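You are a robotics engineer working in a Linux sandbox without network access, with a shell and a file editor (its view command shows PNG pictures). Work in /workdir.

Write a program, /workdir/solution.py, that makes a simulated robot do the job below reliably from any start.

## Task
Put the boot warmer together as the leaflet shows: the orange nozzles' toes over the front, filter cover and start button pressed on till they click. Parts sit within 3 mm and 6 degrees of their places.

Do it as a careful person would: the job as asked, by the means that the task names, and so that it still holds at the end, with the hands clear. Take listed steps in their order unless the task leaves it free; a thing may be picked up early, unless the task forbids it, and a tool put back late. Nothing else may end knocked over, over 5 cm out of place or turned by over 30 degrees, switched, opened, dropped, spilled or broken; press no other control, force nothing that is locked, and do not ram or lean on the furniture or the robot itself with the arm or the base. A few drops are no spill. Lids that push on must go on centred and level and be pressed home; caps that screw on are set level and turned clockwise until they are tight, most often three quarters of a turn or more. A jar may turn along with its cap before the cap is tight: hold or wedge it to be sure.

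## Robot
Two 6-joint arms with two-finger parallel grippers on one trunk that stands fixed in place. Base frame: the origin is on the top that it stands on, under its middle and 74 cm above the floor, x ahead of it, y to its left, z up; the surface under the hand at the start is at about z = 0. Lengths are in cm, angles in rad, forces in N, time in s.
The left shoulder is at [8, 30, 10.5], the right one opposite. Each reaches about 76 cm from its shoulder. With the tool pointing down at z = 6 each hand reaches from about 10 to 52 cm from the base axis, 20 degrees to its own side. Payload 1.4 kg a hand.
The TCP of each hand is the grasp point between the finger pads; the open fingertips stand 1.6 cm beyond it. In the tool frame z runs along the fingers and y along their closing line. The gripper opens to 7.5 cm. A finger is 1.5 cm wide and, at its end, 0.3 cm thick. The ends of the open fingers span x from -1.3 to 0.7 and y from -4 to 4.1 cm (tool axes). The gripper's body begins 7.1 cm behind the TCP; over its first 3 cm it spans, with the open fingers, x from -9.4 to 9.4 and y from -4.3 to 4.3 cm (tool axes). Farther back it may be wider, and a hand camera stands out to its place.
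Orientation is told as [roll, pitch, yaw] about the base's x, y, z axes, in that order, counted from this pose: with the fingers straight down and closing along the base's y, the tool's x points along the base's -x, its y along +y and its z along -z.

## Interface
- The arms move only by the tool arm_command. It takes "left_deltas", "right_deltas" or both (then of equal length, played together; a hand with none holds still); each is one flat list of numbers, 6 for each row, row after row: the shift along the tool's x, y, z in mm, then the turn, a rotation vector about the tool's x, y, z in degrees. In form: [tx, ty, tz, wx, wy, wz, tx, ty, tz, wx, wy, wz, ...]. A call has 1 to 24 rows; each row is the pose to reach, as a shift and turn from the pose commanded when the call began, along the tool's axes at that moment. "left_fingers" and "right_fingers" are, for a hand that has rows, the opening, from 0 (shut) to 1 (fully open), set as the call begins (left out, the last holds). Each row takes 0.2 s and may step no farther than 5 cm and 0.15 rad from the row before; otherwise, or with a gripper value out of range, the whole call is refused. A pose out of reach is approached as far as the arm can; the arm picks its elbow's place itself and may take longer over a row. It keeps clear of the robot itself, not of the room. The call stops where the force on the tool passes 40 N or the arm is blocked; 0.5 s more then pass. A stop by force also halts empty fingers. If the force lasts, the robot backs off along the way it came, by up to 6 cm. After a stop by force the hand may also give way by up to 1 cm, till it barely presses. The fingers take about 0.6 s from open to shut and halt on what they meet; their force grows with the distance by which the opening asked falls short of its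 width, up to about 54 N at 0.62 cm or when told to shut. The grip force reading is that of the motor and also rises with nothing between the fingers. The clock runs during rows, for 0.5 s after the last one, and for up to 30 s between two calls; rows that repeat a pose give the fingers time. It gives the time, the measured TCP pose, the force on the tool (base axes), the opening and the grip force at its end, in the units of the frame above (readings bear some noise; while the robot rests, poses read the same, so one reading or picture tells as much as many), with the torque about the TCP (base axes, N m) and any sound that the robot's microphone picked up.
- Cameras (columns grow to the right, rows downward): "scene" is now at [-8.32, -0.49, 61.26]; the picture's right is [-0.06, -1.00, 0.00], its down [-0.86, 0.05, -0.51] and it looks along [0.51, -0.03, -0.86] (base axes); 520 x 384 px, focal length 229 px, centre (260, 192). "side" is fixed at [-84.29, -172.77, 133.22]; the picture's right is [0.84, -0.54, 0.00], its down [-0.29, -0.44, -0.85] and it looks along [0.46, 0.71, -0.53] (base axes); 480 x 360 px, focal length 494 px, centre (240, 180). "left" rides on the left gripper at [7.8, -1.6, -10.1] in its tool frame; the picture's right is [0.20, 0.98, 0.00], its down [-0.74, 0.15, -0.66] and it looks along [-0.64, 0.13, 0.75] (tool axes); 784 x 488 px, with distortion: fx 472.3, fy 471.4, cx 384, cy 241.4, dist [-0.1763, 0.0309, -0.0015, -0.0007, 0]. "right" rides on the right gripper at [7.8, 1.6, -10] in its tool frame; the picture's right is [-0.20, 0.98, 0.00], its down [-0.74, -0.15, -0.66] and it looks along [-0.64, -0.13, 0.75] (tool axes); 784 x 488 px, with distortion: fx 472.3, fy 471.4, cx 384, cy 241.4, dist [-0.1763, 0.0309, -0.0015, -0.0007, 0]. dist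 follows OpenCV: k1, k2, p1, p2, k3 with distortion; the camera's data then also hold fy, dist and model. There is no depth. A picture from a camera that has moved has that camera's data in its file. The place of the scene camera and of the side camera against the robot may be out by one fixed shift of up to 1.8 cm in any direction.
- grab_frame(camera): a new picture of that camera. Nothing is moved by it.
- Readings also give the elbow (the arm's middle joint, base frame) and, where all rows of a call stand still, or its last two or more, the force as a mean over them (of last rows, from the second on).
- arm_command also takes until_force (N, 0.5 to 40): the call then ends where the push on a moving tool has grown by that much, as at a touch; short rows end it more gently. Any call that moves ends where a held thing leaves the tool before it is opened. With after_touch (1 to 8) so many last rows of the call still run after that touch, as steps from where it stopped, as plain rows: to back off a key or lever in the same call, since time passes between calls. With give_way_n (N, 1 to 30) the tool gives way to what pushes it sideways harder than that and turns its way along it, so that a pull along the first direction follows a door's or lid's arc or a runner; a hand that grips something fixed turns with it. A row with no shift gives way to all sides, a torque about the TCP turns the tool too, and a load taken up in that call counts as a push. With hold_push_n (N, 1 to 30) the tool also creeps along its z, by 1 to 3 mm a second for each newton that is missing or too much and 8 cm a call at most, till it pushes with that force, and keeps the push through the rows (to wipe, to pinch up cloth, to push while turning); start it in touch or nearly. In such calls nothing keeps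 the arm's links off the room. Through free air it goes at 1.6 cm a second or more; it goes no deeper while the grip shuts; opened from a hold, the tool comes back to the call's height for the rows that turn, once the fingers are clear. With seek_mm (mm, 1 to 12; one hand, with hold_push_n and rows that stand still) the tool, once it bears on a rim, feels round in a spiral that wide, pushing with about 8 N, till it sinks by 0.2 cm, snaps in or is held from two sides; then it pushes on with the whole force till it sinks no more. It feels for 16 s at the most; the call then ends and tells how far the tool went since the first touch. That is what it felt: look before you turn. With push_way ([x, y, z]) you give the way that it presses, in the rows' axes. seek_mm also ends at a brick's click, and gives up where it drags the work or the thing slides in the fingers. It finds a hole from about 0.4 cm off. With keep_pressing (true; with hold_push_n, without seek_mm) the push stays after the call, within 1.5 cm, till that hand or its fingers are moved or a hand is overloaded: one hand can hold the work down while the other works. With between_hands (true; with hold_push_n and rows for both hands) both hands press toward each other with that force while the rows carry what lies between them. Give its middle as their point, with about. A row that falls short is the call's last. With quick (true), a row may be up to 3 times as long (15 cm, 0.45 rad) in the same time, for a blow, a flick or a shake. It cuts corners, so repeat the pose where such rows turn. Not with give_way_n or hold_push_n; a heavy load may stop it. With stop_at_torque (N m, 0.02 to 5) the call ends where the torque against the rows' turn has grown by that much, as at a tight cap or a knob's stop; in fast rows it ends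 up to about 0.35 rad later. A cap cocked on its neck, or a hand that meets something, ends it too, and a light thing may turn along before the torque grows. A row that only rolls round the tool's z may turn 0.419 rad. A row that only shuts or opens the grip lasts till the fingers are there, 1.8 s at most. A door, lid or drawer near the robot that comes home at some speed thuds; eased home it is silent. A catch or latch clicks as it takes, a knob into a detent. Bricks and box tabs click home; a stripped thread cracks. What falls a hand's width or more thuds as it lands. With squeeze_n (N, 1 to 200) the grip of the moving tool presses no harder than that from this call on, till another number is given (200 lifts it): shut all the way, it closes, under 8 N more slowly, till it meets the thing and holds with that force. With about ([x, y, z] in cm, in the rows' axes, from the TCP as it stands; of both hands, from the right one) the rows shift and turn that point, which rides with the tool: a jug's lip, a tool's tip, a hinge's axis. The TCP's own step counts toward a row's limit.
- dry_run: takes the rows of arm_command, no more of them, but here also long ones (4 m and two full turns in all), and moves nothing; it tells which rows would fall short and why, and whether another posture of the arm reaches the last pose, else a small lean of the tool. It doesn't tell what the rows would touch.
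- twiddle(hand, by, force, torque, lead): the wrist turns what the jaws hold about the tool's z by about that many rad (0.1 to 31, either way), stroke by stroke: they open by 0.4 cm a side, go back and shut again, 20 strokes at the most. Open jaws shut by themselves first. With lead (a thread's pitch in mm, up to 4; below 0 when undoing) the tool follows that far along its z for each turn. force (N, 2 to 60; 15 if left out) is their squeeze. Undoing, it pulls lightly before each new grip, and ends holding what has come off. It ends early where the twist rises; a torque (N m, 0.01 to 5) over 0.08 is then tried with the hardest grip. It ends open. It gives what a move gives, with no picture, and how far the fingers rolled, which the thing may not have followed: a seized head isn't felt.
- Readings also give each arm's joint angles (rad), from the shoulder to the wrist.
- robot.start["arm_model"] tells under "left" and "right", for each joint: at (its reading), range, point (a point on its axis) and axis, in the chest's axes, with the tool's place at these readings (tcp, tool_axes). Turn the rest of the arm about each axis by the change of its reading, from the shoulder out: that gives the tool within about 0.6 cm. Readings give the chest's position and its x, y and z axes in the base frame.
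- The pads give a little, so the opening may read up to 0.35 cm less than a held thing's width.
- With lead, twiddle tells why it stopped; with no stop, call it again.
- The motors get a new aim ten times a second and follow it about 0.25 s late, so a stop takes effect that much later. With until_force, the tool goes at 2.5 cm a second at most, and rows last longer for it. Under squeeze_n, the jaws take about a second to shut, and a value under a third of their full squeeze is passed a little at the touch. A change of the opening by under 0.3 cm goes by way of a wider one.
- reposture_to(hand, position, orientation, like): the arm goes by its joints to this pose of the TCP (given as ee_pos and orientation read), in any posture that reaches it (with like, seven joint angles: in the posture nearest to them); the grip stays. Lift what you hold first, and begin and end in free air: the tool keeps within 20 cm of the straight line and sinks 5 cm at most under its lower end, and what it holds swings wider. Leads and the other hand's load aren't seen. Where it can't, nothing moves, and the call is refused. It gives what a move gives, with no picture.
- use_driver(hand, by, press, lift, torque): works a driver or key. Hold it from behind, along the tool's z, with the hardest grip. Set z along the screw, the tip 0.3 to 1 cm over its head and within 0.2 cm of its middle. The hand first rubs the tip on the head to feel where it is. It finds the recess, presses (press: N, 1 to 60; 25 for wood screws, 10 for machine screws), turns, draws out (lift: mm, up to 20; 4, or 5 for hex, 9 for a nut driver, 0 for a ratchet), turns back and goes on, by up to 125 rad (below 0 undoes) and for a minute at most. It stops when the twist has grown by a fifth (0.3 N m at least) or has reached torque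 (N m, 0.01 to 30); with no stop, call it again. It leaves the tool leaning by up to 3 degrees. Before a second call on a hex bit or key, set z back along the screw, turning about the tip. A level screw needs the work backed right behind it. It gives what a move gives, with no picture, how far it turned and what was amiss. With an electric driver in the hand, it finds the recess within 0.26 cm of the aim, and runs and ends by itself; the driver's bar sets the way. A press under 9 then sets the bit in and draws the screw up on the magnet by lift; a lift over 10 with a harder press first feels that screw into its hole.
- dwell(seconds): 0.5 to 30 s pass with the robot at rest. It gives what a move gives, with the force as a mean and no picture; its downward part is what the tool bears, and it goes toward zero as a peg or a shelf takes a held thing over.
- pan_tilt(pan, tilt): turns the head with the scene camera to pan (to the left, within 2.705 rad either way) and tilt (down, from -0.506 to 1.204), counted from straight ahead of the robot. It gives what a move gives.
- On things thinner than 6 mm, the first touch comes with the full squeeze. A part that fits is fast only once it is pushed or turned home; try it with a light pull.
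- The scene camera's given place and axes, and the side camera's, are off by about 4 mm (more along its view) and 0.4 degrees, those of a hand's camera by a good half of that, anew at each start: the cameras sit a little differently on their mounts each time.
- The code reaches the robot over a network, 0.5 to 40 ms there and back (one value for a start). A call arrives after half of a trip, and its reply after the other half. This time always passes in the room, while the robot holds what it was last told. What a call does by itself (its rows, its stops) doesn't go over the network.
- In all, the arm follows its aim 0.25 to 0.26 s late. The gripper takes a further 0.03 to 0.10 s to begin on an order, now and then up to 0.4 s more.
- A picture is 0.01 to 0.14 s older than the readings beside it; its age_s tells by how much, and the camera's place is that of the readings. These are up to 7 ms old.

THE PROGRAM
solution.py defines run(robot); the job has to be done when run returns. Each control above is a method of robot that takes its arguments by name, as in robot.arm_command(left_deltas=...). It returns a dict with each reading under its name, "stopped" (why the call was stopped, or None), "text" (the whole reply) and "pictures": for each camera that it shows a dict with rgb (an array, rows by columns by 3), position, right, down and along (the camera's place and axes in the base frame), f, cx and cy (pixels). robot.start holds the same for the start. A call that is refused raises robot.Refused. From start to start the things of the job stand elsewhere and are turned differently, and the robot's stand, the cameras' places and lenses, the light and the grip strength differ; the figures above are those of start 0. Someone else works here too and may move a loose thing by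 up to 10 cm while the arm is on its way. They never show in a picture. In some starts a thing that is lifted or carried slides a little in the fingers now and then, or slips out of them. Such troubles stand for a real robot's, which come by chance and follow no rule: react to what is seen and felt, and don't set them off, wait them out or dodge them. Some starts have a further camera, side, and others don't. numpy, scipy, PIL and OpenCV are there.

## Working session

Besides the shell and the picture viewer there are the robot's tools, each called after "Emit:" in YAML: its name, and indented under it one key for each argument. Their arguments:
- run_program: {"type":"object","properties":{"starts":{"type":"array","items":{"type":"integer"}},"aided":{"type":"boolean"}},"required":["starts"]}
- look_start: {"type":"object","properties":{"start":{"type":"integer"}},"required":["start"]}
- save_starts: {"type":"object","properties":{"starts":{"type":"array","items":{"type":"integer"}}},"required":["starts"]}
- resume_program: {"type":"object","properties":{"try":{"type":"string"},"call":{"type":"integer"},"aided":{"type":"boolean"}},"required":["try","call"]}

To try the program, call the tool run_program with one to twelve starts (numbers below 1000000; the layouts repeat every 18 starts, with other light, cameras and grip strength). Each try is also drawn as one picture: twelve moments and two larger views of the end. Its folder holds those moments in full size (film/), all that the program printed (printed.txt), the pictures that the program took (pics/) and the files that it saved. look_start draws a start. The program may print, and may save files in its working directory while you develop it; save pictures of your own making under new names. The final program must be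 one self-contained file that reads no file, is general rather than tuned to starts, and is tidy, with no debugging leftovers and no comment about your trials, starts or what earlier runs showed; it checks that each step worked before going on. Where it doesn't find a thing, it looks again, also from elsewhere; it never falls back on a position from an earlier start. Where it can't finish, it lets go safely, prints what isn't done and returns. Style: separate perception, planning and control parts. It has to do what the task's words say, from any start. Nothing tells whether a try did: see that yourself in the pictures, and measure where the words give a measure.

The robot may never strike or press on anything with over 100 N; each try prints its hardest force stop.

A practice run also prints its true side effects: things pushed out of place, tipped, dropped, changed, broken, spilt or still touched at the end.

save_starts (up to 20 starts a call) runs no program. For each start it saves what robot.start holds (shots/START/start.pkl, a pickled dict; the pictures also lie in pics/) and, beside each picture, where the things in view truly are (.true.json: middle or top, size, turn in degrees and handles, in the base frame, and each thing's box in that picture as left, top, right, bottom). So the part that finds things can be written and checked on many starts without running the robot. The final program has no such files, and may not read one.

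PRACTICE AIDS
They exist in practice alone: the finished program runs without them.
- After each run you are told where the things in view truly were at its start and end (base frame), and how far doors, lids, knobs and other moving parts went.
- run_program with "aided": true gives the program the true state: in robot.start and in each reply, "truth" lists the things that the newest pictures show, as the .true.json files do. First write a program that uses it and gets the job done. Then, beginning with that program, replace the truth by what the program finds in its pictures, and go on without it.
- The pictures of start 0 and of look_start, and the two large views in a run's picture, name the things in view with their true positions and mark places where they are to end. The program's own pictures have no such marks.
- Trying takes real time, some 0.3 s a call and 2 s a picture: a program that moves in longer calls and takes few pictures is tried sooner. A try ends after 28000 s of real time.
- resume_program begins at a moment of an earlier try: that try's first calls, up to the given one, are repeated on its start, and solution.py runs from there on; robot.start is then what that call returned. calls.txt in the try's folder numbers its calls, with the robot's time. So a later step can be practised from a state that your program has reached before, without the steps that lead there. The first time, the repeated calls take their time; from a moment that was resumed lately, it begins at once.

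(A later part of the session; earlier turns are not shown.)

```bash
cd /workdir && cat src/10_geometry.py src/20_models.py
```

```text
"""Assembles the boot warmer in the order of its leaflet.

The file has five parts: geometry and kinematics, models of the parts, perception
(edge matching feeding one Kalman filter over the parts' poses and the arms' errors),
planning (grasps, free paths) and control (guarded moves, the job itself).
Lengths are in cm and angles in rad; a pose is a 4 x 4 matrix in the base frame.
"""
import itertools
import re
from dataclasses import dataclass, field, replace

import cv2
import numpy as np
from scipy.spatial import ConvexHull
from scipy.spatial.distance import cdist
from scipy.spatial.transform import Rotation
import sys; sys.path.insert(0, '/workdir/dev'); import dbg  #dbg

# ======================================================================================
# Geometry and kinematics
# ======================================================================================

UP = np.array([0.0, 0.0, 1.0])
FINGERS_DOWN = np.diag([-1.0, 1.0, -1.0])
DEG = np.pi / 180


def pose(rotation=np.eye(3), position=(0.0, 0.0, 0.0)):
    """Pose, or stack of poses, from rotation and position."""
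    rotation, position = np.asarray(rotation), np.asarray(position)
    out = np.zeros(np.broadcast_shapes(rotation.shape[:-2], position.shape[:-1]) + (4, 4))
    out[..., :3, :3], out[..., :3, 3], out[..., 3, 3] = rotation, position, 1.0
    return out


def shift(x=0.0, y=0.0, z=0.0):
    return pose(position=(x, y, z))


def turn(axis, angle):
    """Pose, or stack of poses, turned about the x, y or z axis."""
    i, j = {"x": (1, 2), "y": (2, 0), "z": (0, 1)}[axis]
    out = np.tile(np.eye(4), np.shape(angle) + (1, 1))
    out[..., i, i] = out[..., j, j] = np.cos(angle)
    out[..., j, i], out[..., i, j] = np.sin(angle), -np.sin(angle)
    return out


def inverse(frame):
    back = np.swapaxes(frame[..., :3, :3], -1, -2)
    return pose(back, -(back @ frame[..., :3, 3:])[..., 0])


def carry(frame, points):
    """Points given in a frame (or in each of a stack of frames), in the frame's parent."""
    moved = points @ np.swapaxes(frame[..., :3, :3], -1, -2)
    return moved + (frame[:3, 3] if frame.ndim == 2 else frame[..., None, :3, 3])


def from_twist(twist):
    """Pose from a shift and a rotation vector."""
    return pose(Rotation.from_rotvec(twist[..., 3:]).as_matrix(), twist[..., :3])


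def to_twist(frame):
    return np.concatenate([frame[..., :3, 3], Rotation.from_matrix(frame[..., :3, :3]).as_rotvec()], -1)


def adjoint(frame):
    """Matrix that takes a small twist in a frame to the same twist in its parent."""
    rotation = frame[:3, :3]
    return np.block([[rotation, np.cross(frame[:3, 3], rotation.T).T], [np.zeros((3, 3)), rotation]])


def between(start, end, fractions):
    """Poses on the straight line from start to end."""
    return start @ from_twist(np.outer(fractions, to_twist(inverse(start) @ end)))


def norm(vectors):
    return np.linalg.norm(vectors, axis=-1)


def unit(vectors):
    return vectors / np.maximum(norm(vectors), 1e-9)[..., None]


def lean_of(frame):
    """Angle between a frame's z axis and its parent's."""
    return np.arccos(np.clip(frame[..., 2, 2], -1, 1))


def yaw_of(frame):
    return np.arctan2(frame[1, 0] - frame[0, 1], frame[0, 0] + frame[1, 1])


def hand_pose(azimuth, tilt):
    """Tool at the origin whose fingers lean from straight down toward the azimuth."""
    return turn("z", azimuth) @ turn("y", -np.asarray(tilt)) @ pose(FINGERS_DOWN)


class Kinematics:
    """One arm as its motors read it: pan, shoulder, elbow, wrist pitch, wrist yaw, roll."""

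    SHOULDER_OUT, UPPER_ARM, FOREARM, WRIST, HAND, TCP_OFFSET = 2.0, 26.40, 25.22, 7.39, 16.63, 4.40
    ELBOW_ZERO = -0.2402
    JOINTS = [0, 1, 3, 4, 5, 6]

    def __init__(self, model, chest):
        self.origin = np.array([*model["point"][0][:2], model["point"][1][2]]) + chest
        self.sense = np.sign(model["axis"][0][2])
        self.low, self.high = np.array(model["range"])[self.JOINTS].T

    def links(self, q):
        """Frames of the upper arm, forearm, wrist link and tool; z runs along each link."""
        pan = pose(position=self.origin) @ turn("z", self.sense * q[..., 0])
        upper = pan @ shift(x=self.SHOULDER_OUT) @ turn("y", q[..., 1])
        fore = upper @ shift(z=self.UPPER_ARM) @ turn("y", q[..., 2] + self.ELBOW_ZERO)
        wrist = fore @ shift(z=self.FOREARM) @ turn("y", q[..., 3] - self.ELBOW_ZERO)
        tool = (wrist @ shift(z=self.WRIST) @ turn("x", self.sense * (q[..., 4] - np.pi / 2))
                @ turn("z", self.sense * q[..., 5]) @ shift(self.TCP_OFFSET, 0, self.HAND))
        return upper, fore, wrist, tool

    def tool(self, q):
        return self.links(q)[3]

    def joints(self, tool):
        """Joint angles for tool poses, elbow up; NaN where the arm is too short."""
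        axes = tool[..., :3, :3]
        wrist = tool[..., :3, 3] - axes @ [self.TCP_OFFSET, 0, self.HAND] - self.origin
        pan = np.arctan2(wrist[..., 1], wrist[..., 0])
        local = turn("z", -pan)[..., :3, :3] @ axes
        side = -np.arcsin(np.clip(local[..., 1, 2], -1, 1))
        pitch = np.arctan2(local[..., 0, 2], local[..., 2, 2]) % (2 * np.pi)
        roll = np.arctan2(local[..., 1, 0], local[..., 1, 1])
        out = norm(wrist[..., :2]) - self.SHOULDER_OUT - self.WRIST * np.sin(pitch)
        rise = wrist[..., 2] - self.WRIST * np.cos(pitch)
        a, b = self.UPPER_ARM, self.FOREARM
        cos_bend = (out ** 2 + rise ** 2 - a * a - b * b) / (2 * a * b)
        bend = np.arccos(np.where(np.abs(cos_bend) < 1, cos_bend, np.nan))
        shoulder = np.arctan2(out, rise) - np.arctan2(b * np.sin(bend), a + b * np.cos(bend))
        elbow = bend - self.ELBOW_ZERO
        return np.stack([self.sense * pan, shoulder, elbow, pitch - shoulder - elbow,
                         np.pi / 2 + self.sense * side, self.sense * roll], -1)

    def slack(self, q):
        """How far joint angles are from any limit and from a stretched elbow."""
        margin = np.minimum(q - self.low, self.high - q).min(-1)
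        return np.nan_to_num(np.minimum(margin, q[..., 2] + self.ELBOW_ZERO - 0.25), nan=-1.0)

    def gravity_torque(self, q):
        """Approximate torque of the arm's weight on each joint, in N m."""
        upper = q[..., 1]
        fore = upper + q[..., 2] + self.ELBOW_ZERO
        pitch = upper + q[..., 2] + q[..., 3]
        side = q[..., 4] - np.pi / 2
        wrist = (0.82 + 0.43 * np.cos(side)) * np.sin(pitch)
        elbow = wrist + 4.6 * np.sin(fore)
        return np.stack([0 * side, elbow + 7.6 * np.sin(upper), elbow, wrist,
                         0.43 * np.sin(side) * np.cos(pitch), 0 * side], -1)


# ======================================================================================
# Models of the parts and of the robot
# ======================================================================================

def ring(radius, z, x=0.0, y=0.0, corners=40):
    angle = np.arange(corners) * 2 * np.pi / corners
    return np.c_[x + radius * np.cos(angle), y + radius * np.sin(angle), np.full(corners, z)]


def lathe(profile, x=0.0, y=0.0, corners=40):
    return np.vstack([ring(radius, z, x, y, corners) for radius, z in profile])


def box(xs, ys, zs):
    return np.array(list(itertools.product(xs, ys, zs)), float)


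def rounded(points, radius):
    """Corners of the hull of balls about the points."""
    around, rise = np.meshgrid((np.arange(12) + 0.5) * np.pi / 6, (np.arange(6) - 2.5) * np.pi / 6)
    ball = np.stack([np.cos(around) * np.cos(rise), np.sin(around) * np.cos(rise), np.sin(rise)], -1)
    return (points[:, None] + radius * ball.reshape(-1, 3) / np.cos(np.pi / 12) ** 2).reshape(-1, 3)


def rectangle(xs, ys, z):
    """Loop that runs counter-clockwise seen from above."""
    return np.array([(xs[0], ys[0], z), (xs[1], ys[0], z), (xs[1], ys[1], z), (xs[0], ys[1], z)])


def spread(starts, ends, gap):
    """Evenly spaced samples on line segments: segment index, point and step."""
    counts = np.maximum(1, np.round(norm(ends - starts) / gap)).astype(int)
    index = np.repeat(np.arange(len(starts)), counts)
    rank = np.arange(len(index)) - np.repeat(np.cumsum(counts) - counts, counts) + 0.5
    steps = ((ends - starts) / counts[:, None])[index]
    return index, starts[index] + steps * rank[:, None], steps


def thin_out(points, cell):
    return points[np.unique(np.round(points / cell), axis=0, return_index=True)[1]]


@dataclass
class Piece:
    """Convex piece of a shape; the corners of a sharp one show as edges in pictures."""
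    corners: np.ndarray
    sharp: bool = False
    is_round: bool = False


@dataclass
class Mark:
    """Closed line on a piece: the rim of a hole or a printed figure.

    shade is 1 if the side to the left of the line is darker, -1 if lighter, 0 if unknown.
    width is that of the figure, which a picture has to resolve.
    """
    loop: np.ndarray
    normal: np.ndarray
    piece: int = 0
    shade: int = 1
    width: float = np.inf


class Shape:
    """Convex pieces with marks on them, sampled along every edge that can show in a picture."""

    def __init__(self, pieces, marks=(), gap=0.3):
        self.pieces, self.planes, rows = pieces, [], []
        for number, piece in enumerate(pieces):
            hull = ConvexHull(piece.corners)
            normals = hull.equations[:, :3]
            self.planes.append(np.unique(hull.equations.round(4), axis=0))
            face, corner = np.nonzero(hull.neighbors > np.arange(len(normals))[:, None])
            other = hull.neighbors[face, corner]
            flatness = (normals[face] * normals[other]).sum(1)
            ends = [piece.corners[hull.simplices[face, (corner + k) % 3]] for k in (1, 2)]
            edge, points, steps = spread(*ends, gap)
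            row = (points, steps, normals[face][edge], normals[other][edge], (flatness[edge] < 0.5) & piece.sharp,
                   np.full(len(edge), number), np.zeros(len(edge)), np.full(len(edge), np.inf))
            rows.append([column[flatness[edge] < 0.99999] for column in row])
        for mark in marks:
            edge, points, steps = spread(mark.loop, np.roll(mark.loop, -1, 0), gap)
            normals = np.broadcast_to(mark.normal, mark.loop.shape)[edge]
            rows.append((points, steps, normals, normals, np.ones(len(edge), bool),
                         *(np.full(len(edge), value) for value in (mark.piece, mark.shade, mark.width))))
        (self.points, self.steps, self.normal_a, self.normal_b, self.drawn, self.piece_of,
         self.shade, self.width) = (np.concatenate(column) for column in zip(*rows))
        bounds = np.array([(piece.corners.min(0), piece.corners.max(0)) for piece in pieces])
        self.centres, self.halves = bounds.mean(1), (bounds[:, 1] - bounds[:, 0]) / 2
        self.low, self.high = bounds[:, 0].min(0), bounds[:, 1].max(0)
        self.middle, self.radius = (self.low + self.high) / 2, norm(self.high - self.low) / 2
        self.skin = thin_out(self.points, max(0.7, self.radius / 4))
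        self.templates = {}

    def outline(self, eye, finest):
        """Indices of the samples that the eye sees as silhouette or as drawn edges no finer than that."""
        rays = unit(eye - self.points)
        a, b = (rays * self.normal_a).sum(1), (rays * self.normal_b).sum(1)
        facing = np.maximum(a, b)
        drawn = self.drawn & (facing > 0.12) & (self.width * np.maximum(facing, 0.12) > finest)
        shown = np.nonzero(((a > 0) != (b > 0)) | drawn)[0]
        return shown[~self.hides(eye, self.points[shown], own_piece=self.piece_of[shown])]

    def hides(self, eye, points, grow=-0.03, own_piece=None):
        """Which points the shape, grown by a margin, hides from the eye."""
        rays = points - eye
        hidden = np.zeros(len(points), bool)
        for number, (planes, centre, half) in enumerate(zip(self.planes, self.centres, self.halves)):
            along = np.clip(rays @ (centre - eye) / (rays * rays).sum(1), 0, 1)
            near = (norm(eye + rays * along[:, None] - centre) < norm(half) + abs(grow)) & ~hidden
            if own_piece is not None:
                near &= own_piece != number
            if near.any():
                slope = rays[near] @ planes[:, :3].T
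                cut = (grow - planes[:, :3] @ eye - planes[:, 3]) / np.where(np.abs(slope) < 1e-9, 1e-9, slope)
                enters = np.where(slope < 0, cut, 0).max(1, initial=0)
                hidden[near] = enters < np.where(slope >= 0, cut, 1).min(1, initial=1)
        return hidden

    def template(self, sector, level, count=48):
        """Evenly spread samples of the outline seen from a direction given in steps of 10 degrees."""
        if (sector, level) not in self.templates:
            around, rise = sector * 10 * DEG, level * 10 * DEG
            way = np.array([np.cos(around) * np.cos(rise), np.sin(around) * np.cos(rise), np.sin(rise)])
            shown = self.outline(self.middle + 60 * way, finest=0.5)
            length = np.cumsum(norm(np.cross(self.steps[shown], way)))
            self.templates[sector, level] = shown[np.searchsorted(length, (np.arange(count) + 0.5) / count * length[-1])]
        return self.templates[sector, level]

    def distance(self, points):
        """Signed distance of points from the pieces; if anything, it is told too short."""
        nearest = np.full(points.shape[:-1], np.inf)
        for piece, planes, centre, half in zip(self.pieces, self.planes, self.centres, self.halves):
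            offset = np.abs(points - centre)
            beyond = offset - half
            if piece.is_round:
                beyond = np.stack([norm(offset[..., :2]) - half[0], beyond[..., 2]], -1)
            distance = norm(np.maximum(beyond, 0)) + np.minimum(beyond.max(-1), 0)
            if len(planes) < 12:
                distance = np.maximum(distance, (points @ planes[:, :3].T + planes[:, 3]).max(-1))
            nearest = np.minimum(nearest, distance)
        return nearest

    def box_distance(self, points):
        """Signed distance of points from the box that encloses the whole shape."""
        beyond = np.abs(points - self.middle) - (self.high - self.low) / 2
        return norm(np.maximum(beyond, 0)) + np.minimum(beyond.max(-1), 0)


def turned_piece(profile, x=0.0, y=0.0, sharp=False):
    return Piece(lathe(profile, x, y), sharp, is_round=True)


DECK, PAN_FLOOR, BLOCK_TOP, SPIGOT_TOP, PEG_TOP, NECK = 5.0, 0.4, 6.8, 7.2, 5.9, 1.8
GREY_LENGTH, BLACK_LENGTH = 10.3, 7.3
SPIGOTS = [(x, 4.2) for x in (-10.8, -3.6, 3.6, 10.8)]
FILTER_WELL, CEDAR_WELL, BLOCK, PEG = (-9.1, -4.8), (-4.7, -4.8), (-7.0, -4.8), (9.5, -5.0)


def base_shape():
    """The warmer's base; its front, with the wells and the button's peg, faces -y."""
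    housing = rounded(box((-14.35, 14.35), (-8.35, 8.35), (0.35, DECK - 0.65)), 0.63)
    pieces = [Piece(housing), Piece(box((-11.5, -2.5), (-7.0, -2.6), (DECK, BLOCK_TOP)), sharp=True),
              turned_piece([(0.4, DECK), (0.4, PEG_TOP)], *PEG, sharp=True)]
    marks = [Mark(ring(1.68, BLOCK_TOP, *FILTER_WELL), UP, 1), Mark(ring(1.28, BLOCK_TOP, *CEDAR_WELL), UP, 1)]
    for x, y in SPIGOTS:
        marks.append(Mark(ring(1.28, SPIGOT_TOP, x, y), UP, len(pieces)))
        pieces.append(turned_piece([(1.62, DECK), (1.62, SPIGOT_TOP - 0.6), (1.33, SPIGOT_TOP)], x, y))
    return Shape(pieces, marks)


def pan_shape():
    length, width, wall, height = 14.0, 2.8, 0.25, 1.56
    boxes = [box((-length, length), (-width, width), (0, PAN_FLOOR))]
    for side in (1, -1):
        boxes.append(box((-length, length), (side * width, side * (width - wall)), (0, height)))
        boxes.append(box((side * length, side * (length - wall)), (-width, width), (0, height)))
    holes = [Mark(ring(1.73, PAN_FLOOR, x), UP, shade=0) for x, _ in SPIGOTS]
    return Shape([Piece(corners) for corners in boxes], holes)


def tube_shape(length):
    neck = [(1.63, length - NECK), (1.63, length - 0.45), (1.31, length)]
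    return Shape([turned_piece([(1.985, 0), (1.985, length - NECK)]), turned_piece(neck)],
                 [Mark(ring(1.29, length), UP, 1)])


def teal_shape():
    profile = np.array([(1.98, 0), (1.98, 3.2), (1.39, 6.0), (0.98, 6.67), (0.7, 6.8)])
    stripes = []
    for z, shade in itertools.product((3.7, 4.4, 5.1), (1, -1)):
        z -= 0.09 * shade
        loop = ring(np.interp(z, profile[:, 1], profile[:, 0]), z)
        stripes.append(Mark(loop, unit(loop * [1, 1, 0]) + 0.2 * UP, shade=shade, width=0.18))
    return Shape([turned_piece(profile)], stripes)


def orange_shape():
    """The boot nozzle; its toe points along -y."""
    side = [(1.97, 2.87), (1.93, 5.55), (1.39, 6.13), (-1.23, 6.32), (-4.46, 5.48), (-4.52, 4.25), (-1.98, 2.87)]
    head = np.array([(x, y, z) for y, z in side for x in (-1.76, 1.76)])
    return Shape([turned_piece([(1.985, 0), (1.985, 2.9)]), Piece(head)])


def button_shape():
    return Shape([turned_piece([(1.35, 0), (1.4, 0.05), (1.4, 1.38), (1.33, 1.57), (1.22, 1.66), (1.07, 1.69)])], gap=0.2)


def cover_shape():
    slots = [Mark(rectangle((x - 0.15, x + 0.15), (-1.75, 1.75), 3.8), UP, width=0.3)
             for x in 0.9 * np.arange(-4, 5)]
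    return Shape([Piece(box((-4.93, 4.93), (-2.635, 2.635), (0, 3.78)), sharp=True)], slots)


def finger_shape(side):
    """Finger with its pad in the plane y = 0 of the tool, lying toward side * y."""
    knee = [(0.65, 0.74, -1.18), (0.65, 0, -1.18), (-2.95, 0.07, -1.18), (-2.95, 0.5, -1.18)]
    tip = [(0.62, 0, 1.52), (0.62, 0.28, 1.52), (-0.61, 0, 1.48), (-0.61, 0.15, 1.48)]
    root = [(0.6, 2.35, -4.9), (0.65, 2.4, -6.3), (0.65, 0.3, -6.3), (-7.7, 0.4, -6.5), (-7.7, 1.0, -6.5),
            (-1.5, 2.4, -6.5)]
    rack = box((-7.0, 0.8), (-3.9 if side < 0 else 0.0, 2.3), (-8.0, -6.4 if side < 0 else -7.0))
    return Shape([Piece(np.array(corners) * [1, side, 1]) for corners in (tip + knee, knee + root, rack)], gap=0.2)


def leaflet_shape():
    """The leaflet's board, which leans back from its foot toward +x."""
    board = carry(turn("y", 35 * DEG), box((0, 0.2), (-21.7, 21.7), (0, 30.7)))
    return Shape([Piece(board)], gap=0.6)


@dataclass
class Grip:
    """Way to hold a thing, in its frame: the pads close across the azimuth, on one of the anchors."""
    azimuth: float
    width: float
    anchors: list
    depth: float = 0.0  # how far beyond the TCP the anchor lies


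@dataclass(eq=False)
class Kind:
    """A kind of thing.

    symmetry: turns about z that leave it the same (0 for any turn).
    colour: its red/green and blue/green log ratios and its brightness, against the table.
    falls: the directions in its frame that can point down once it has fallen over.
    """
    name: str
    shape: Shape
    count: int
    symmetry: int
    colour: tuple
    grips: list = field(default_factory=list)
    falls: list = field(default_factory=list)
    reversible: bool = False  # the same upside down

    def turns(self, step=15 * DEG):
        """The poses, relative to its own, in which it looks the same."""
        count = self.symmetry or round(2 * np.pi / step)
        return turn("z", np.arange(count) * 2 * np.pi / count)

    def equivalents(self):
        """Its turns, and those upside down if it is reversible."""
        flips = [np.eye(4)] + [shift(z=self.shape.high[2]) @ turn("x", np.pi)] * self.reversible
        return np.concatenate([flip @ self.turns() for flip in flips])

    def rests(self):
        """The poses in which it can lie on the table with its middle over the origin, upright first."""
        corners = np.vstack([piece.corners for piece in self.shape.pieces])
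        rests = [shift(*-self.shape.middle[:2])]
        for down in unit(np.array(self.falls, float).reshape(-1, 3)):
            axis = np.cross(down, -UP) if down[2] < 0.999 else np.array([1.0, 0.0, 0.0])
            lying = from_twist(np.r_[0, 0, 0, unit(axis) * np.arccos(-down[2])])
            rests.append(shift(*-carry(lying, self.shape.middle)[:2], -carry(lying, corners)[:, 2].min()) @ lying)
        return rests


def round_grip(radius, heights, depth=0.0):
    return [Grip(0.0, 2 * radius, [(0, 0, z) for z in heights], depth)]


def plug_shape(radius, height):
    return Shape([turned_piece([(radius, 0), (radius, height)], sharp=True)], gap=0.2)


SIDE, FLANK = (1, 0, 0), (0, 1, 0)
BASE = Kind("base", base_shape(), 1, 1, (-0.04, 0.06, -0.71))
LEAFLET = Kind("leaflet", leaflet_shape(), 1, 1, (0.03, -0.05, -0.05))
PAN = Kind("drip pan", pan_shape(), 1, 2, (-0.27, 0.40, -0.58),
           [Grip(0.0, 5.6, [(x, 0, 0.95) for x in (0, 4, -4, 8, -8)], 1.0)], [UP, FLANK])
CEDAR = Kind("cedar cartridge", plug_shape(1.19, 3.16), 1, 0, (0.31, -0.28, -0.72),
             round_grip(1.2, (2.45, 1.6), 1.0), [SIDE], reversible=True)
FILTER = Kind("air filter", plug_shape(1.585, 3.16), 1, 0, (0.0, 0.0, 0.2),
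              round_grip(1.6, (2.45, 1.6), 1.0), [SIDE], reversible=True)
BUTTON = Kind("start button", button_shape(), 1, 0, (0.97, -0.07, -0.88), round_grip(1.4, (0.95,), 1.0), [SIDE, UP])
COVER = Kind("filter cover", cover_shape(), 1, 2, (-0.03, 0.04, -0.25), [Grip(0.0, 5.28, [(0, 0, 2.3)])], [UP, FLANK, SIDE])
GREY = Kind("grey tube", tube_shape(GREY_LENGTH), 4, 0, (-0.03, 0.02, -0.68), round_grip(1.985, (6.3, 4.5)), [SIDE, UP])
BLACK = Kind("black tube", tube_shape(BLACK_LENGTH), 2, 0, (0.0, -0.01, -1.44), round_grip(1.985, (3.5,)), [SIDE, UP])
TEAL = Kind("teal nozzle", teal_shape(), 2, 0, (-0.61, 0.05, -0.92), round_grip(1.98, (2.2,)), [SIDE, (0.98, 0, 0.21)])
ORANGE = Kind("orange nozzle", orange_shape(), 2, 1, (0.5, -0.5, -0.48),
              [Grip(side * np.pi / 2, 3.52, [(0, -0.3, 4.9)], 0.5) for side in (1, -1)]
              + [Grip(azimuth, 6.47, [(0, -1.27, 4.9)], 0.3) for azimuth in (0, np.pi)],
              [(1, -0.05, 0), (-1, -0.05, 0), FLANK, (0, 0.08, 1), (0, -0.25, 0.97), (0, -0.86, -0.51)])
KINDS = [BASE, LEAFLET, PAN, ORANGE, TEAL, BUTTON, CEDAR, COVER, FILTER, GREY, BLACK]


@dataclass(eq=False)
class Slot:
    """Place of a part: its seat in the frame of what carries it (another slot's part, else the base)."""
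    kind: Kind
    seat: np.ndarray
    depth: float         # how far the part sinks once it has met its counterpart
    below: "Slot" = None
    drop: float = 0.0    # how far above its seat it is let go
    hurdle: float = 0.0  # how far something that it has to clear stands above its counterpart
    clicks: bool = False
    part: "Body" = None

    @property
    def done(self):
        return self.part is not None and (self.part.latched or not self.clicks)


def leaflet_steps():
    """The leaflet's steps after the first, each with the slots that it fills in any order."""
    tubes = [Slot(GREY, shift(x, y, DECK + PAN_FLOOR), SPIGOT_TOP - DECK - PAN_FLOOR) for x, y in SPIGOTS]
    on_grey, on_black = shift(z=GREY_LENGTH - NECK), shift(z=BLACK_LENGTH - NECK)
    risers = [Slot(BLACK, on_grey, NECK, below) for below in (tubes[0], tubes[3])]
    return [[Slot(PAN, shift(0, SPIGOTS[0][1], DECK), SPIGOT_TOP - DECK)],
            [Slot(kind, shift(*well, DECK), BLOCK_TOP - DECK, drop=0.4)
             for kind, well in ((CEDAR, CEDAR_WELL), (FILTER, FILTER_WELL))],
            [Slot(BUTTON, shift(*PEG, DECK), PEG_TOP - DECK, drop=0.2, clicks=True),
             Slot(COVER, shift(*BLOCK, DECK), BLOCK_TOP - DECK, drop=0.3, hurdle=1.4, clicks=True)],
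            tubes,
            [Slot(TEAL, on_grey, NECK, below) for below in tubes[1:3]],
            risers,
            [Slot(ORANGE, on_black, NECK, below) for below in risers]]


def balls_along(start, end, radius):
    """Rows of (x, y, z, radius) that cover a rod."""
    count = int(np.ceil(norm(np.subtract(end, start)) / (0.8 * radius))) + 1
    return np.c_[np.linspace(start, end, count), np.full(count, radius)]


FINGERS = {side: finger_shape(side) for side in (1, -1)}
FINGER_SKINS = {side: thin_out(shape.points[shape.piece_of < 2], 0.8) for side, shape in FINGERS.items()}
FINGER_TIP = np.array([(x, 0.0, 1.52) for x in (-0.61, 0.62)])
FULL_OPENING = 7.5
SHOULDER_BALLS = np.vstack([balls_along((0, y, 0), (0, y, 5.5), 3.5) for y in (-1.4, 1.4)])
LINK_BALLS = [
    np.vstack([SHOULDER_BALLS, balls_along((0, 0, 9), (0, 0, 19), 4.0), balls_along((0, 0, 20), (0, 0, 26.4), 5.6)]),
    balls_along((-6, 0, 2), (0, 0, 25.2), 4.4),
    balls_along((-4.5, 0, 5.5), (1, 0, 4), 4.2),
    np.vstack([balls_along((-4.4, 0, -17), (-4.4, 0, -10.2), 3.5)]
              + [balls_along((x, -3.4, -8.6), (x, 3.4, -8.6), 1.8) for x in (-8.0, -5.4, -2.8, -0.2)]
              + [balls_along((1, 0, -10.5), (6, 0, -11), 1.7)])]
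CAMERA_RADIUS = 2.3
POLE_BALLS = np.vstack([[(0, 0, 0, 7.0)], balls_along((0, 0, 5), (-2, 0, 12), 4.2),
                        balls_along((-2, 0, 12), (-15, 0, 45), 2.8), balls_along((-15, 0, 45), (-15, 0, 62), 2.8)])
```

```bash
cd /workdir && sed -n 1,480p src/30_perception.py
```

```text
# ======================================================================================
# Perception
# ======================================================================================

def spreads(shifts, degrees):
    """Covariance of a twist from the standard deviations of its shifts and turns."""
    return np.diag(np.r_[np.broadcast_to(shifts, 3), np.broadcast_to(degrees, 3) * DEG] ** 2)


def reframe(covariance, frame):
    """Covariance of a twist in a frame, as that of the same twist in the frame's parent."""
    return adjoint(frame) @ covariance @ adjoint(frame).T


class Picture:
    """A camera's picture with its lens; points are given in the camera's frame."""

    GAMMA = 1.4  # blur is even in this power of the pixel values, so edges lie where they seem to

    def __init__(self, data):
        self.rgb = data["rgb"].astype(np.float32)
        self.size = np.array(self.rgb.shape[1::-1])
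        self.focal = np.array([data["f"], data.get("fy", data["f"])])
        self.centre = np.array([data["cx"], data["cy"]])
        self.lens = np.array(data.get("dist", np.zeros(5)))
        axes = np.array([data["right"], data["down"], data["along"]]).T
        self.stated_pose = pose(Rotation.from_matrix(axes).as_matrix(), data["position"])
        self.smooth = cv2.GaussianBlur((self.rgb / 255) ** self.GAMMA, (0, 0), 0.7)
        self.edge_maps = {}

    def project(self, points):
        """Pixels of points; those behind or far beside the camera fall outside the picture."""
        depth = np.maximum(points[..., 2], 1e-3)
        x, y = points[..., 0] / depth, points[..., 1] / depth
        if self.lens.any():
            k1, k2, p1, p2, k3 = self.lens
            r = np.minimum(x * x + y * y, 2.0)
            gain = 1 + r * (k1 + r * (k2 + r * k3))
            x, y = x * gain + 2 * p1 * x * y + p2 * (r + 2 * x * x), y * gain + 2 * p2 * x * y + p1 * (r + 2 * y * y)
        return np.stack([x, y], -1) * self.focal + self.centre

    def trace(self, points, steps):
        """Pixels of edge samples, the edges' normals there and the samples' lengths in pixels."""
        pixels = self.project(points)
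        along = (self.project(points + 0.05 * steps) - pixels) / 0.05
        return pixels, unit(along)[..., ::-1] * [-1, 1], norm(along)

    def contains(self, pixels, border=3):
        return ((pixels > border) & (pixels < self.size - 1 - border)).all(-1)

    def cells(self, pixels):
        """Row and column indices of pixels, kept within the picture."""
        whole = np.clip(pixels + 0.5, 0, self.size - 1).astype(int)
        return whole[..., 1], whole[..., 0]

    def edge_map(self, blur):
        """How clearly an edge runs through each pixel, for eight directions of its normal."""
        if not self.edge_maps:
            image = cv2.GaussianBlur(np.log(self.rgb + 40), (0, 0), 1.1)
            dx, dy = cv2.Sobel(image, -1, 1, 0, scale=1 / 8), cv2.Sobel(image, -1, 0, 1, scale=1 / 8)
            channel = np.argmax(dx * dx + dy * dy, 2)[..., None]
            dx, dy = np.take_along_axis(dx, channel, 2), np.take_along_axis(dy, channel, 2)
            power = dx * dx + dy * dy + 1e-12
            angles = np.arange(8, dtype=np.float32) * np.pi / 8
            aligned = (dx * np.cos(angles) + dy * np.sin(angles)) ** 2 / power
            aligned = aligned * aligned * aligned
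            sharp = aligned * aligned * power / (power + 0.02 ** 2)
            self.edge_maps[0] = sharp - 0.7 * sharp.mean(2, keepdims=True)
        if blur not in self.edge_maps:
            self.edge_maps[blur] = cv2.GaussianBlur(self.edge_maps[0], (0, 0), blur) * max(blur, 1.5)
        return self.edge_maps[blur]

    def edginess(self, pixels, normals, blur):
        direction = np.round(np.arctan2(normals[..., 1], normals[..., 0]) * 8 / np.pi).astype(int) % 8
        return self.edge_map(blur)[(*self.cells(pixels), direction)] * self.contains(pixels, 0)

    def nearest_edges(self, pixels, normals, shades, sigma):
        """Offset along each normal to the likeliest edge, and that edge's contrast."""
        reach = np.ceil(2.5 * sigma + 1)
        offsets = np.arange(-reach - 1.5, reach + 1.6, 0.5)
        lines = pixels[:, None] + normals[:, None] * offsets[:, None]
        profile = 0
        for aside in (-1.5, 0, 1.5):
            grid = (lines + aside * normals[:, None, ::-1] * [1, -1]).astype(np.float32)
            profile = profile + cv2.remap(self.smooth, grid, None, cv2.INTER_LINEAR, borderMode=cv2.BORDER_REPLICATE) / 3
        change = profile[:, 2:] - profile[:, :-2]
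        slope = norm(change)
        before, here, after = slope[:, :-2], slope[:, 1:-1], slope[:, 2:]
        peak = (here > before) & (here >= after) & (change[:, 1:-1].sum(2) * shades[:, None] >= 0)
        places = offsets[2:-2] + 0.25 * (before - after) / np.minimum(before - 2 * here + after, -1e-9) * peak
        logs = np.log(profile ** (1 / self.GAMMA) * 255 + 40)
        contrast = norm(logs[:, 3:-1] - logs[:, 1:-3]) / np.sqrt(3) * peak
        best = np.arange(len(pixels)), np.argmax(edge_weight(places, contrast, sigma), 1)
        return places[best], contrast[best]


def edge_weight(offset, contrast, sigma):
    clear = contrast ** 2 / (contrast ** 2 + 0.02 ** 2) * np.sqrt(np.minimum(contrast / 0.12, 1))
    return clear * np.exp(-0.5 * (offset / sigma) ** 2)


class Filter:
    """Error-state Kalman filter; each owner of a block of the state applies its own corrections."""

    def __init__(self):
        self.covariance = np.zeros((0, 0))
        self.owners = []

    def __len__(self):
        return len(self.covariance)

    def enrol(self, owner, size):
        block = slice(len(self), len(self) + size)
        self.covariance = np.pad(self.covariance, (0, size))
        self.owners.append((owner, block))
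        return block

    def stir(self, block, noise, keep=1.0):
        """Keeps that share of a block's error and adds fresh noise to it."""
        self.covariance[block] *= keep
        self.covariance[:, block] *= keep
        self.covariance[block, block] += noise

    def sensitivity(self, thing, observer):
        """How the thing's pose as the observer has it (a twist in its own frame) follows the state."""
        return adjoint(inverse(thing.pose())) @ (thing.jacobian() - observer.jacobian())

    def uncertainty(self, thing, observer):
        sensitivity = self.sensitivity(thing, observer)
        return sensitivity @ self.covariance @ sensitivity.T

    def fuse(self, thing, observer, match, floor):
        """Takes in a match of the thing in the observer's picture, trusting it no more than the floor."""
        soften = np.linalg.inv(np.eye(6) + match.information @ floor)
        information, pull = soften @ match.information, soften @ match.pull
        applied = np.zeros(len(self))
        for _ in range(3):
            sensitivity = self.sensitivity(thing, observer)
            gap = to_twist(inverse(thing.pose()) @ observer.pose() @ match.pose) + sensitivity @ applied
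            link = self.covariance @ sensitivity.T
            gain = link @ np.linalg.inv(np.eye(6) + information @ sensitivity @ link)
            step = gain @ (information @ gap + pull) - applied
            for owner, block in self.owners:
                owner.correct(step[block])
            applied += step
        self.covariance -= gain @ information @ link.T
        self.covariance = (self.covariance + self.covariance.T) / 2


class Hand:
    """Where an arm truly is: its readings, corrected by its estimated errors."""

    OFFSET, SAG, STAND, PLAY = (slice(6 * i, 6 * i + 6) for i in range(4))
    PLAY_NOISE = np.diag(np.array([0.13, 0.13, 0.16, 0.22, 0.28, 0.22]) * DEG) ** 2

    def __init__(self, name, start, estimator):
        self.name, self.estimator = name, estimator
        self.kinematics = Kinematics(start["arm_model"][name], np.array(start["chest position"]))
        self.errors = np.zeros(24)
        self.errors[self.SAG] = np.array([0, 0.07, 0.15, 0.45, 1.0, 0]) * DEG
        self.block = estimator.enrol(self, 24)
        self.read_pose = self.pose_in(start)
        self.q = self.kinematics.joints(self.read_pose)
        self.opening, self.held = FULL_OPENING, None
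        estimator.stir(self.block, self.first_covariance())
        self.camera = HandCamera(self, inverse(self.read_pose) @ Picture(start["pictures"][name]).stated_pose)

    def first_covariance(self):
        """The joints may be far out, but together they leave the fingertips near their readings."""
        sigmas = np.r_[np.full(6, 3.0 * DEG), np.array([0, 0.05, 0.1, 0.3, 0.8, 0]) * DEG,
                       np.full(3, 1.5), np.full(3, 0.7 * DEG), np.sqrt(np.diag(self.PLAY_NOISE))]
        covariance = np.diag(sigmas ** 2)
        x, y, _ = self.kinematics.origin
        for azimuth, distance in itertools.product((-0.8, 0.0, 0.8), (25, 42)):
            spot = shift(x + distance * np.cos(azimuth), y + distance * np.sin(azimuth), 8)
            rates = self.rates(self.kinematics.joints(spot @ hand_pose(azimuth, 0.3)))
            rates = (adjoint(inverse(spot)) @ rates)[:3]
            link = covariance @ rates.T
            covariance -= link @ np.linalg.solve(rates @ link + 2.5 ** 2 * np.eye(3), link.T)
        return covariance

    def pose_in(self, reading):
        rotation = Rotation.from_euler("xyz", reading[self.name + "_orientation"]).as_matrix()
        return pose(rotation @ FINGERS_DOWN, reading[self.name + "_ee_pos"])

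    def update(self, read_pose):
        """Takes a new reading; the farther the arm has moved, the more its play has changed."""
        q = self.kinematics.joints(read_pose)
        travel = np.abs(q - self.q).max()
        if travel > 0.003:
            keep = 0.85 * np.exp(-travel / 0.4)
            self.errors[self.PLAY] *= keep
            self.estimator.stir(slice(self.block.stop - 6, self.block.stop), (1 - keep ** 2) * self.PLAY_NOISE, keep)
        self.read_pose, self.q = read_pose, q

    def bend(self, q, errors):
        return errors[..., self.OFFSET] + errors[..., self.PLAY] + errors[..., self.SAG] * self.kinematics.gravity_torque(q)

    def stand(self, errors):
        return shift(*self.kinematics.origin) @ from_twist(errors[..., self.STAND]) @ shift(*-self.kinematics.origin)

    def links(self, q, errors=None):
        """True frames of the links at these joint readings."""
        errors = self.errors if errors is None else errors
        stand = self.stand(errors)
        return [stand @ link for link in self.kinematics.links(q + self.bend(q, errors))]

    def joints(self, tool):
        """Joint readings at which the tool truly has these poses."""
        true = self.kinematics.joints(inverse(self.stand(self.errors)) @ tool)
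        return true - self.bend(true - self.bend(true, self.errors), self.errors)

    def pose(self):
        return self.links(self.q)[3]

    def rates(self, q):
        changed = self.links(q, self.errors + 1e-5 * np.eye(24))[3]
        return to_twist(changed @ inverse(self.links(q)[3])).T / 1e-5

    def jacobian(self):
        jacobian = np.zeros((6, len(self.estimator)))
        jacobian[:, self.block] = self.rates(self.q)
        return jacobian

    def correct(self, step):
        self.errors += step

    def balls(self, q):
        """Centres of the balls that cover the arm and its camera, and their radii."""
        links = self.links(q)
        centres = [carry(link, balls[:, :3]) for link, balls in zip(links, LINK_BALLS)]
        centres.append(carry(links[3], self.camera.local[None, :3, 3]))
        return np.concatenate(centres, -2), np.r_[np.vstack(LINK_BALLS)[:, 3], CAMERA_RADIUS]

    def column(self):
        """Balls that cover the arm's fixed foot."""
        x, y, _ = carry(self.stand(self.errors), self.kinematics.origin)
        return balls_along((x, y, 1.5), (x, y, 7), 4.0)

    def fingers(self):
        return [Finger(self, side) for side in FINGERS]


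class Frame:
    """Something with an uncertain pose in its parent (in the room, if it has none)."""

    def __init__(self, estimator):
        self.estimator, self.block = estimator, estimator.enrol(self, 6)
        self.parent, self.local = None, np.eye(4)

    def attach(self, parent, local, covariance):
        self.parent, self.local = parent, local
        self.estimator.stir(self.block, covariance, keep=0.0)

    def loosen(self, covariance):
        self.estimator.stir(self.block, covariance)

    def pose(self):
        return self.local if self.parent is None else self.parent.pose() @ self.local

    def jacobian(self):
        jacobian = np.zeros((6, len(self.estimator))) if self.parent is None else self.parent.jacobian()
        jacobian[:, self.block] += adjoint(self.pose())
        return jacobian

    def correct(self, step):
        self.local = self.local @ from_twist(step)


class HandCamera(Frame):
    def __init__(self, hand, mount):
        super().__init__(hand.estimator)
        self.name, self.mount = hand.name, mount
        self.attach(hand, mount, spreads(0.2, 0.25))

    def take(self, picture):
        self.parent.update(picture.stated_pose @ inverse(self.mount))


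class SceneCamera(Frame):
    """The head's camera: off by a fixed shift in the room and by a twist on its mount."""

    def __init__(self, estimator):
        super().__init__(estimator)
        self.name, self.stated = "scene", np.eye(4)
        self.attach(Frame(estimator), np.eye(4), spreads((0.35, 0.35, 0.6), 0.4))
        self.parent.loosen(spreads(0.8, 0.0))

    def take(self, picture):
        self.local = picture.stated_pose @ inverse(self.stated) @ self.local
        self.stated = picture.stated_pose


class Finger:
    """A finger in view, which tells how the hand's camera sits."""

    def __init__(self, hand, side):
        self.hand, self.shape, self.local = hand, FINGERS[side], shift(y=side * hand.opening / 2)

    def pose(self):
        return self.hand.pose() @ self.local

    def jacobian(self):
        return self.hand.jacobian()


class Body(Frame):
    """A thing on the table, in a hand or in its place on the base."""

    def __init__(self, kind, estimator):
        super().__init__(estimator)
        self.kind, self.shape = kind, kind.shape
        self.lost = self.latched = False

    def set_down(self, placed, distance, degrees):
        """Puts it on the table, uncertain by that much along the table."""
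        self.attach(None, placed, spreads(0.02, 0.15))
        self.loosen(self.sliding(distance, degrees))
        self.lost = self.latched = False

    def sliding(self, distance, degrees):
        """Covariance of a slide along the table."""
        return reframe(spreads((distance, distance, 0), (0, 0, degrees)), pose(self.pose()[:3, :3].T))

    def slack(self):
        """Covariance of how it may move unseen: in the fingers, on the base or along the table."""
        if isinstance(self.parent, Hand):
            return reframe(spreads((0.5, 0.05, 0.5), (0.5, 6, 0.5)), inverse(self.local))
        if self.parent is not None or lean_of(self.pose()) > 0.1:
            return reframe(spreads(0.5, 5), shift(*self.shape.middle))
        return self.sliding(1.0, min(8, 50 / self.shape.radius))

    def middle(self):
        return carry(self.pose(), self.shape.middle)


@dataclass
class Match:
    """A shape fitted to a picture's edges."""
    pose: np.ndarray         # in the camera's frame
    information: np.ndarray  # what the edges tell of a twist of that pose
    pull: np.ndarray         # the information times the twist that the edges alone ask for
    support: float           # share of the outline in view that lies on edges
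    shown: float             # share of the outline that is in view


class Sight:
    """A picture together with what may hide things in it."""

    def __init__(self, picture, camera, world):
        self.picture, self.camera, self.world = picture, camera, world
        self.random = np.random.default_rng(0)
        self.robot_depth = self.draw_robot()
        self.colours = None

    def draw_robot(self):
        """Depth image of the robot, but for the gripper that carries this camera."""
        balls = [POLE_BALLS]
        for hand in self.world.hands:
            balls.append(hand.column())
            if hand.camera is not self.camera:
                balls.append(np.column_stack(hand.balls(hand.q)))
        balls = np.vstack(balls)
        centres = carry(inverse(self.camera.pose()), balls[:, :3])
        depth = np.full(self.picture.size[::-1], np.inf, np.float32)
        for centre, radius in sorted(zip(centres, balls[:, 3] + 0.5), key=lambda ball: -ball[0][2]):
            if centre[2] > 1.2 * radius:
                corners = self.picture.project(rounded(centre[None], radius))
                cv2.fillConvexPoly(depth, cv2.convexHull(np.clip(corners, -4000, 4000).astype(np.int32)), centre[2])
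        return depth

    def screens(self, thing):
        """Shapes that may hide the thing, each with the camera's pose in its frame and a margin."""
        eye = self.camera.pose()
        screens = [(body.shape, inverse(body.pose()) @ eye, -0.1)
                   for body in self.world.bodies if body is not thing and not body.lost]
        for hand in self.world.hands:
            own = hand.camera is self.camera
            margin = 0.2 if thing is not None and thing is hand.held else 0.3 if own else 0.6
            screens += [(finger.shape, inverse(finger.pose()) @ eye, margin) for finger in hand.fingers()
                        if not (isinstance(thing, Finger) and thing.shape is finger.shape and own)]
        return screens

    def in_view(self, points, screens):
        pixels = self.picture.project(points)
        shown = self.picture.contains(pixels) & (points[:, 2] < self.robot_depth[self.picture.cells(pixels)])
        way = unit(points.mean(0))
        cone = np.arccos(np.clip(unit(points) @ way, -1, 1)).max()
        for shape, eye, margin in screens:
            centre = carry(inverse(eye), shape.middle)
            width = np.arcsin((shape.radius + 1) / norm(centre)) if shape.radius + 1 < norm(centre) else np.pi
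            if shown.any() and np.arccos(np.clip(unit(centre) @ way, -1, 1)) < cone + width:
                shown[shown] = ~shape.hides(eye[:3, 3], carry(eye, points[shown]), margin)
        return shown

    def shows(self, points):
        """Which points of the room are in view."""
        return self.in_view(carry(inverse(self.camera.pose()), points), self.screens(None))

    def outline(self, shape, placed, screens):
        """Indices of a shape's edge samples that are in view, and their share of its whole outline."""
        eye = inverse(placed)[:3, 3]
        samples = shape.outline(eye, finest=2.6 * norm(eye - shape.middle) / self.picture.focal[0])
        if len(samples) == 0:
            return samples, 0.0
        shown = self.in_view(carry(placed, shape.points[samples]), screens)
        return samples[shown], shown.mean()

    def trace(self, shape, placed, samples):
        return self.picture.trace(carry(placed, shape.points[samples]), shape.steps[samples] @ placed[:3, :3].T)

    def pixel_rates(self, shape, placed, samples, normals):
        """How far the samples move along their normals with a twist of the shape."""
        points = shape.points[samples]
        moved = self.picture.project(carry(placed, points + 1e-3 * np.eye(4, 3)[:, None]))
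        rates = ((moved[:3] - moved[3]) * normals).sum(-1).T / 1e-3
        return np.c_[rates, np.cross(points, rates)]

    def explore(self, shape, placed, samples, covariance, blur):
        """Cross-entropy search for the twist that lays the outline on edges."""
        _, normals, lengths = self.trace(shape, placed, samples)
        chosen = self.random.choice(len(samples), min(len(samples), 220), replace=False, p=lengths / lengths.sum())
        points, normals = shape.points[samples[chosen]], normals[chosen]
        covariance = covariance + 1e-9 * np.eye(6)
        prior, mean, scatter = np.linalg.inv(covariance), np.zeros(6), covariance
        for step in [b for b in (8.0, 5.0, 3.0) if b < blur] + [2.0, 1.2]:
            twists = self.random.multivariate_normal(mean, scatter, 1500 if blur > 8 else 600, method="eigh")
            twists[0] = mean
            pixels = self.picture.project(carry(placed @ from_twist(twists), points))
            scores = self.picture.edginess(pixels, normals, step).mean(1) - 0.003 * (twists @ prior * twists).sum(1)
            best = twists[np.argsort(-scores)[:len(twists) // 22]]
            mean, scatter = best[:len(best) // 3].mean(0), 1.2 * np.cov(best.T) + 1e-4 * covariance
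        return mean

    def fit(self, shape, expected, covariance, screens):
        """Fits a shape, expected at a pose in the camera's frame, to the edges; None if it is out of view."""
        placed = expected
        samples, shown = self.outline(shape, placed, screens)
        if len(samples) < 12:
            return None
        rates = self.pixel_rates(shape, placed, samples, self.trace(shape, placed, samples)[1])
        doubt = np.sqrt(np.percentile((rates @ covariance * rates).sum(1), 80))
        if doubt > 1.8:
            placed = expected @ from_twist(self.explore(shape, placed, samples, covariance, doubt))
        for number, sigma in enumerate((2.5, 2.0, 1.5, 1.2, 1.2)):
            if number in (0, 2):
                samples, shown = self.outline(shape, placed, screens)
                if len(samples) < 12:
                    return None
            pixels, normals, lengths = self.trace(shape, placed, samples)
            offsets, contrast = self.picture.nearest_edges(pixels, normals, shape.shade[samples], sigma)
            lengths = np.minimum(lengths / 8, 1)
            weights = edge_weight(offsets, contrast, sigma) * lengths / 1.2 ** 2
            rates = self.pixel_rates(shape, placed, samples, normals)
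            information, pull = rates.T @ (rates * weights[:, None]), rates.T @ (offsets * weights)
            twist = to_twist(inverse(expected) @ placed)
            step = np.linalg.solve(np.eye(6) + covariance @ information, covariance @ pull - twist)
            placed, pull = placed @ from_twist(step), pull - information @ step
        on_edge = contrast ** 4 / (contrast ** 4 + 0.014 ** 4) / (1 + (offsets / 1.1) ** 4)
        return Match(placed, information, pull, float(on_edge @ lengths / lengths.sum()), shown)

    def likeness(self, colour, pixels):
        """How well the picture at these pixels suits a colour given against the table's, from 0 to 1."""
        if self.colours is None:
            logs = np.log(cv2.GaussianBlur(self.picture.rgb, (0, 0), 0.8) + 8)
            colours = np.dstack([logs[..., 0] - logs[..., 1], logs[..., 2] - logs[..., 1], logs.mean(2)])
            self.colours = colours - self.table_colour(colours)
        tint = 0.09 + 0.2 * norm(np.array(colour[:2]))
        return np.exp(-0.5 * norm((self.colours[self.picture.cells(pixels)] - colour) / (tint, tint, 0.36)) ** 2)

    def table_colour(self, colours):
        points = carry(inverse(self.camera.pose()), box(np.arange(5, 52), np.arange(-45, 46), [0]))
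        shown = self.in_view(points, self.screens(None))
        seen = colours[self.picture.cells(self.picture.project(points[shown]))] if shown.sum() > 30 else colours.reshape(-1, 3)
        low, high = np.percentile(seen[:, 2], (50, 90))
        return np.median(seen[(seen[:, 2] >= low) & (seen[:, 2] <= high)], 0)

    def colour_match(self, kind, placed, screens):
```

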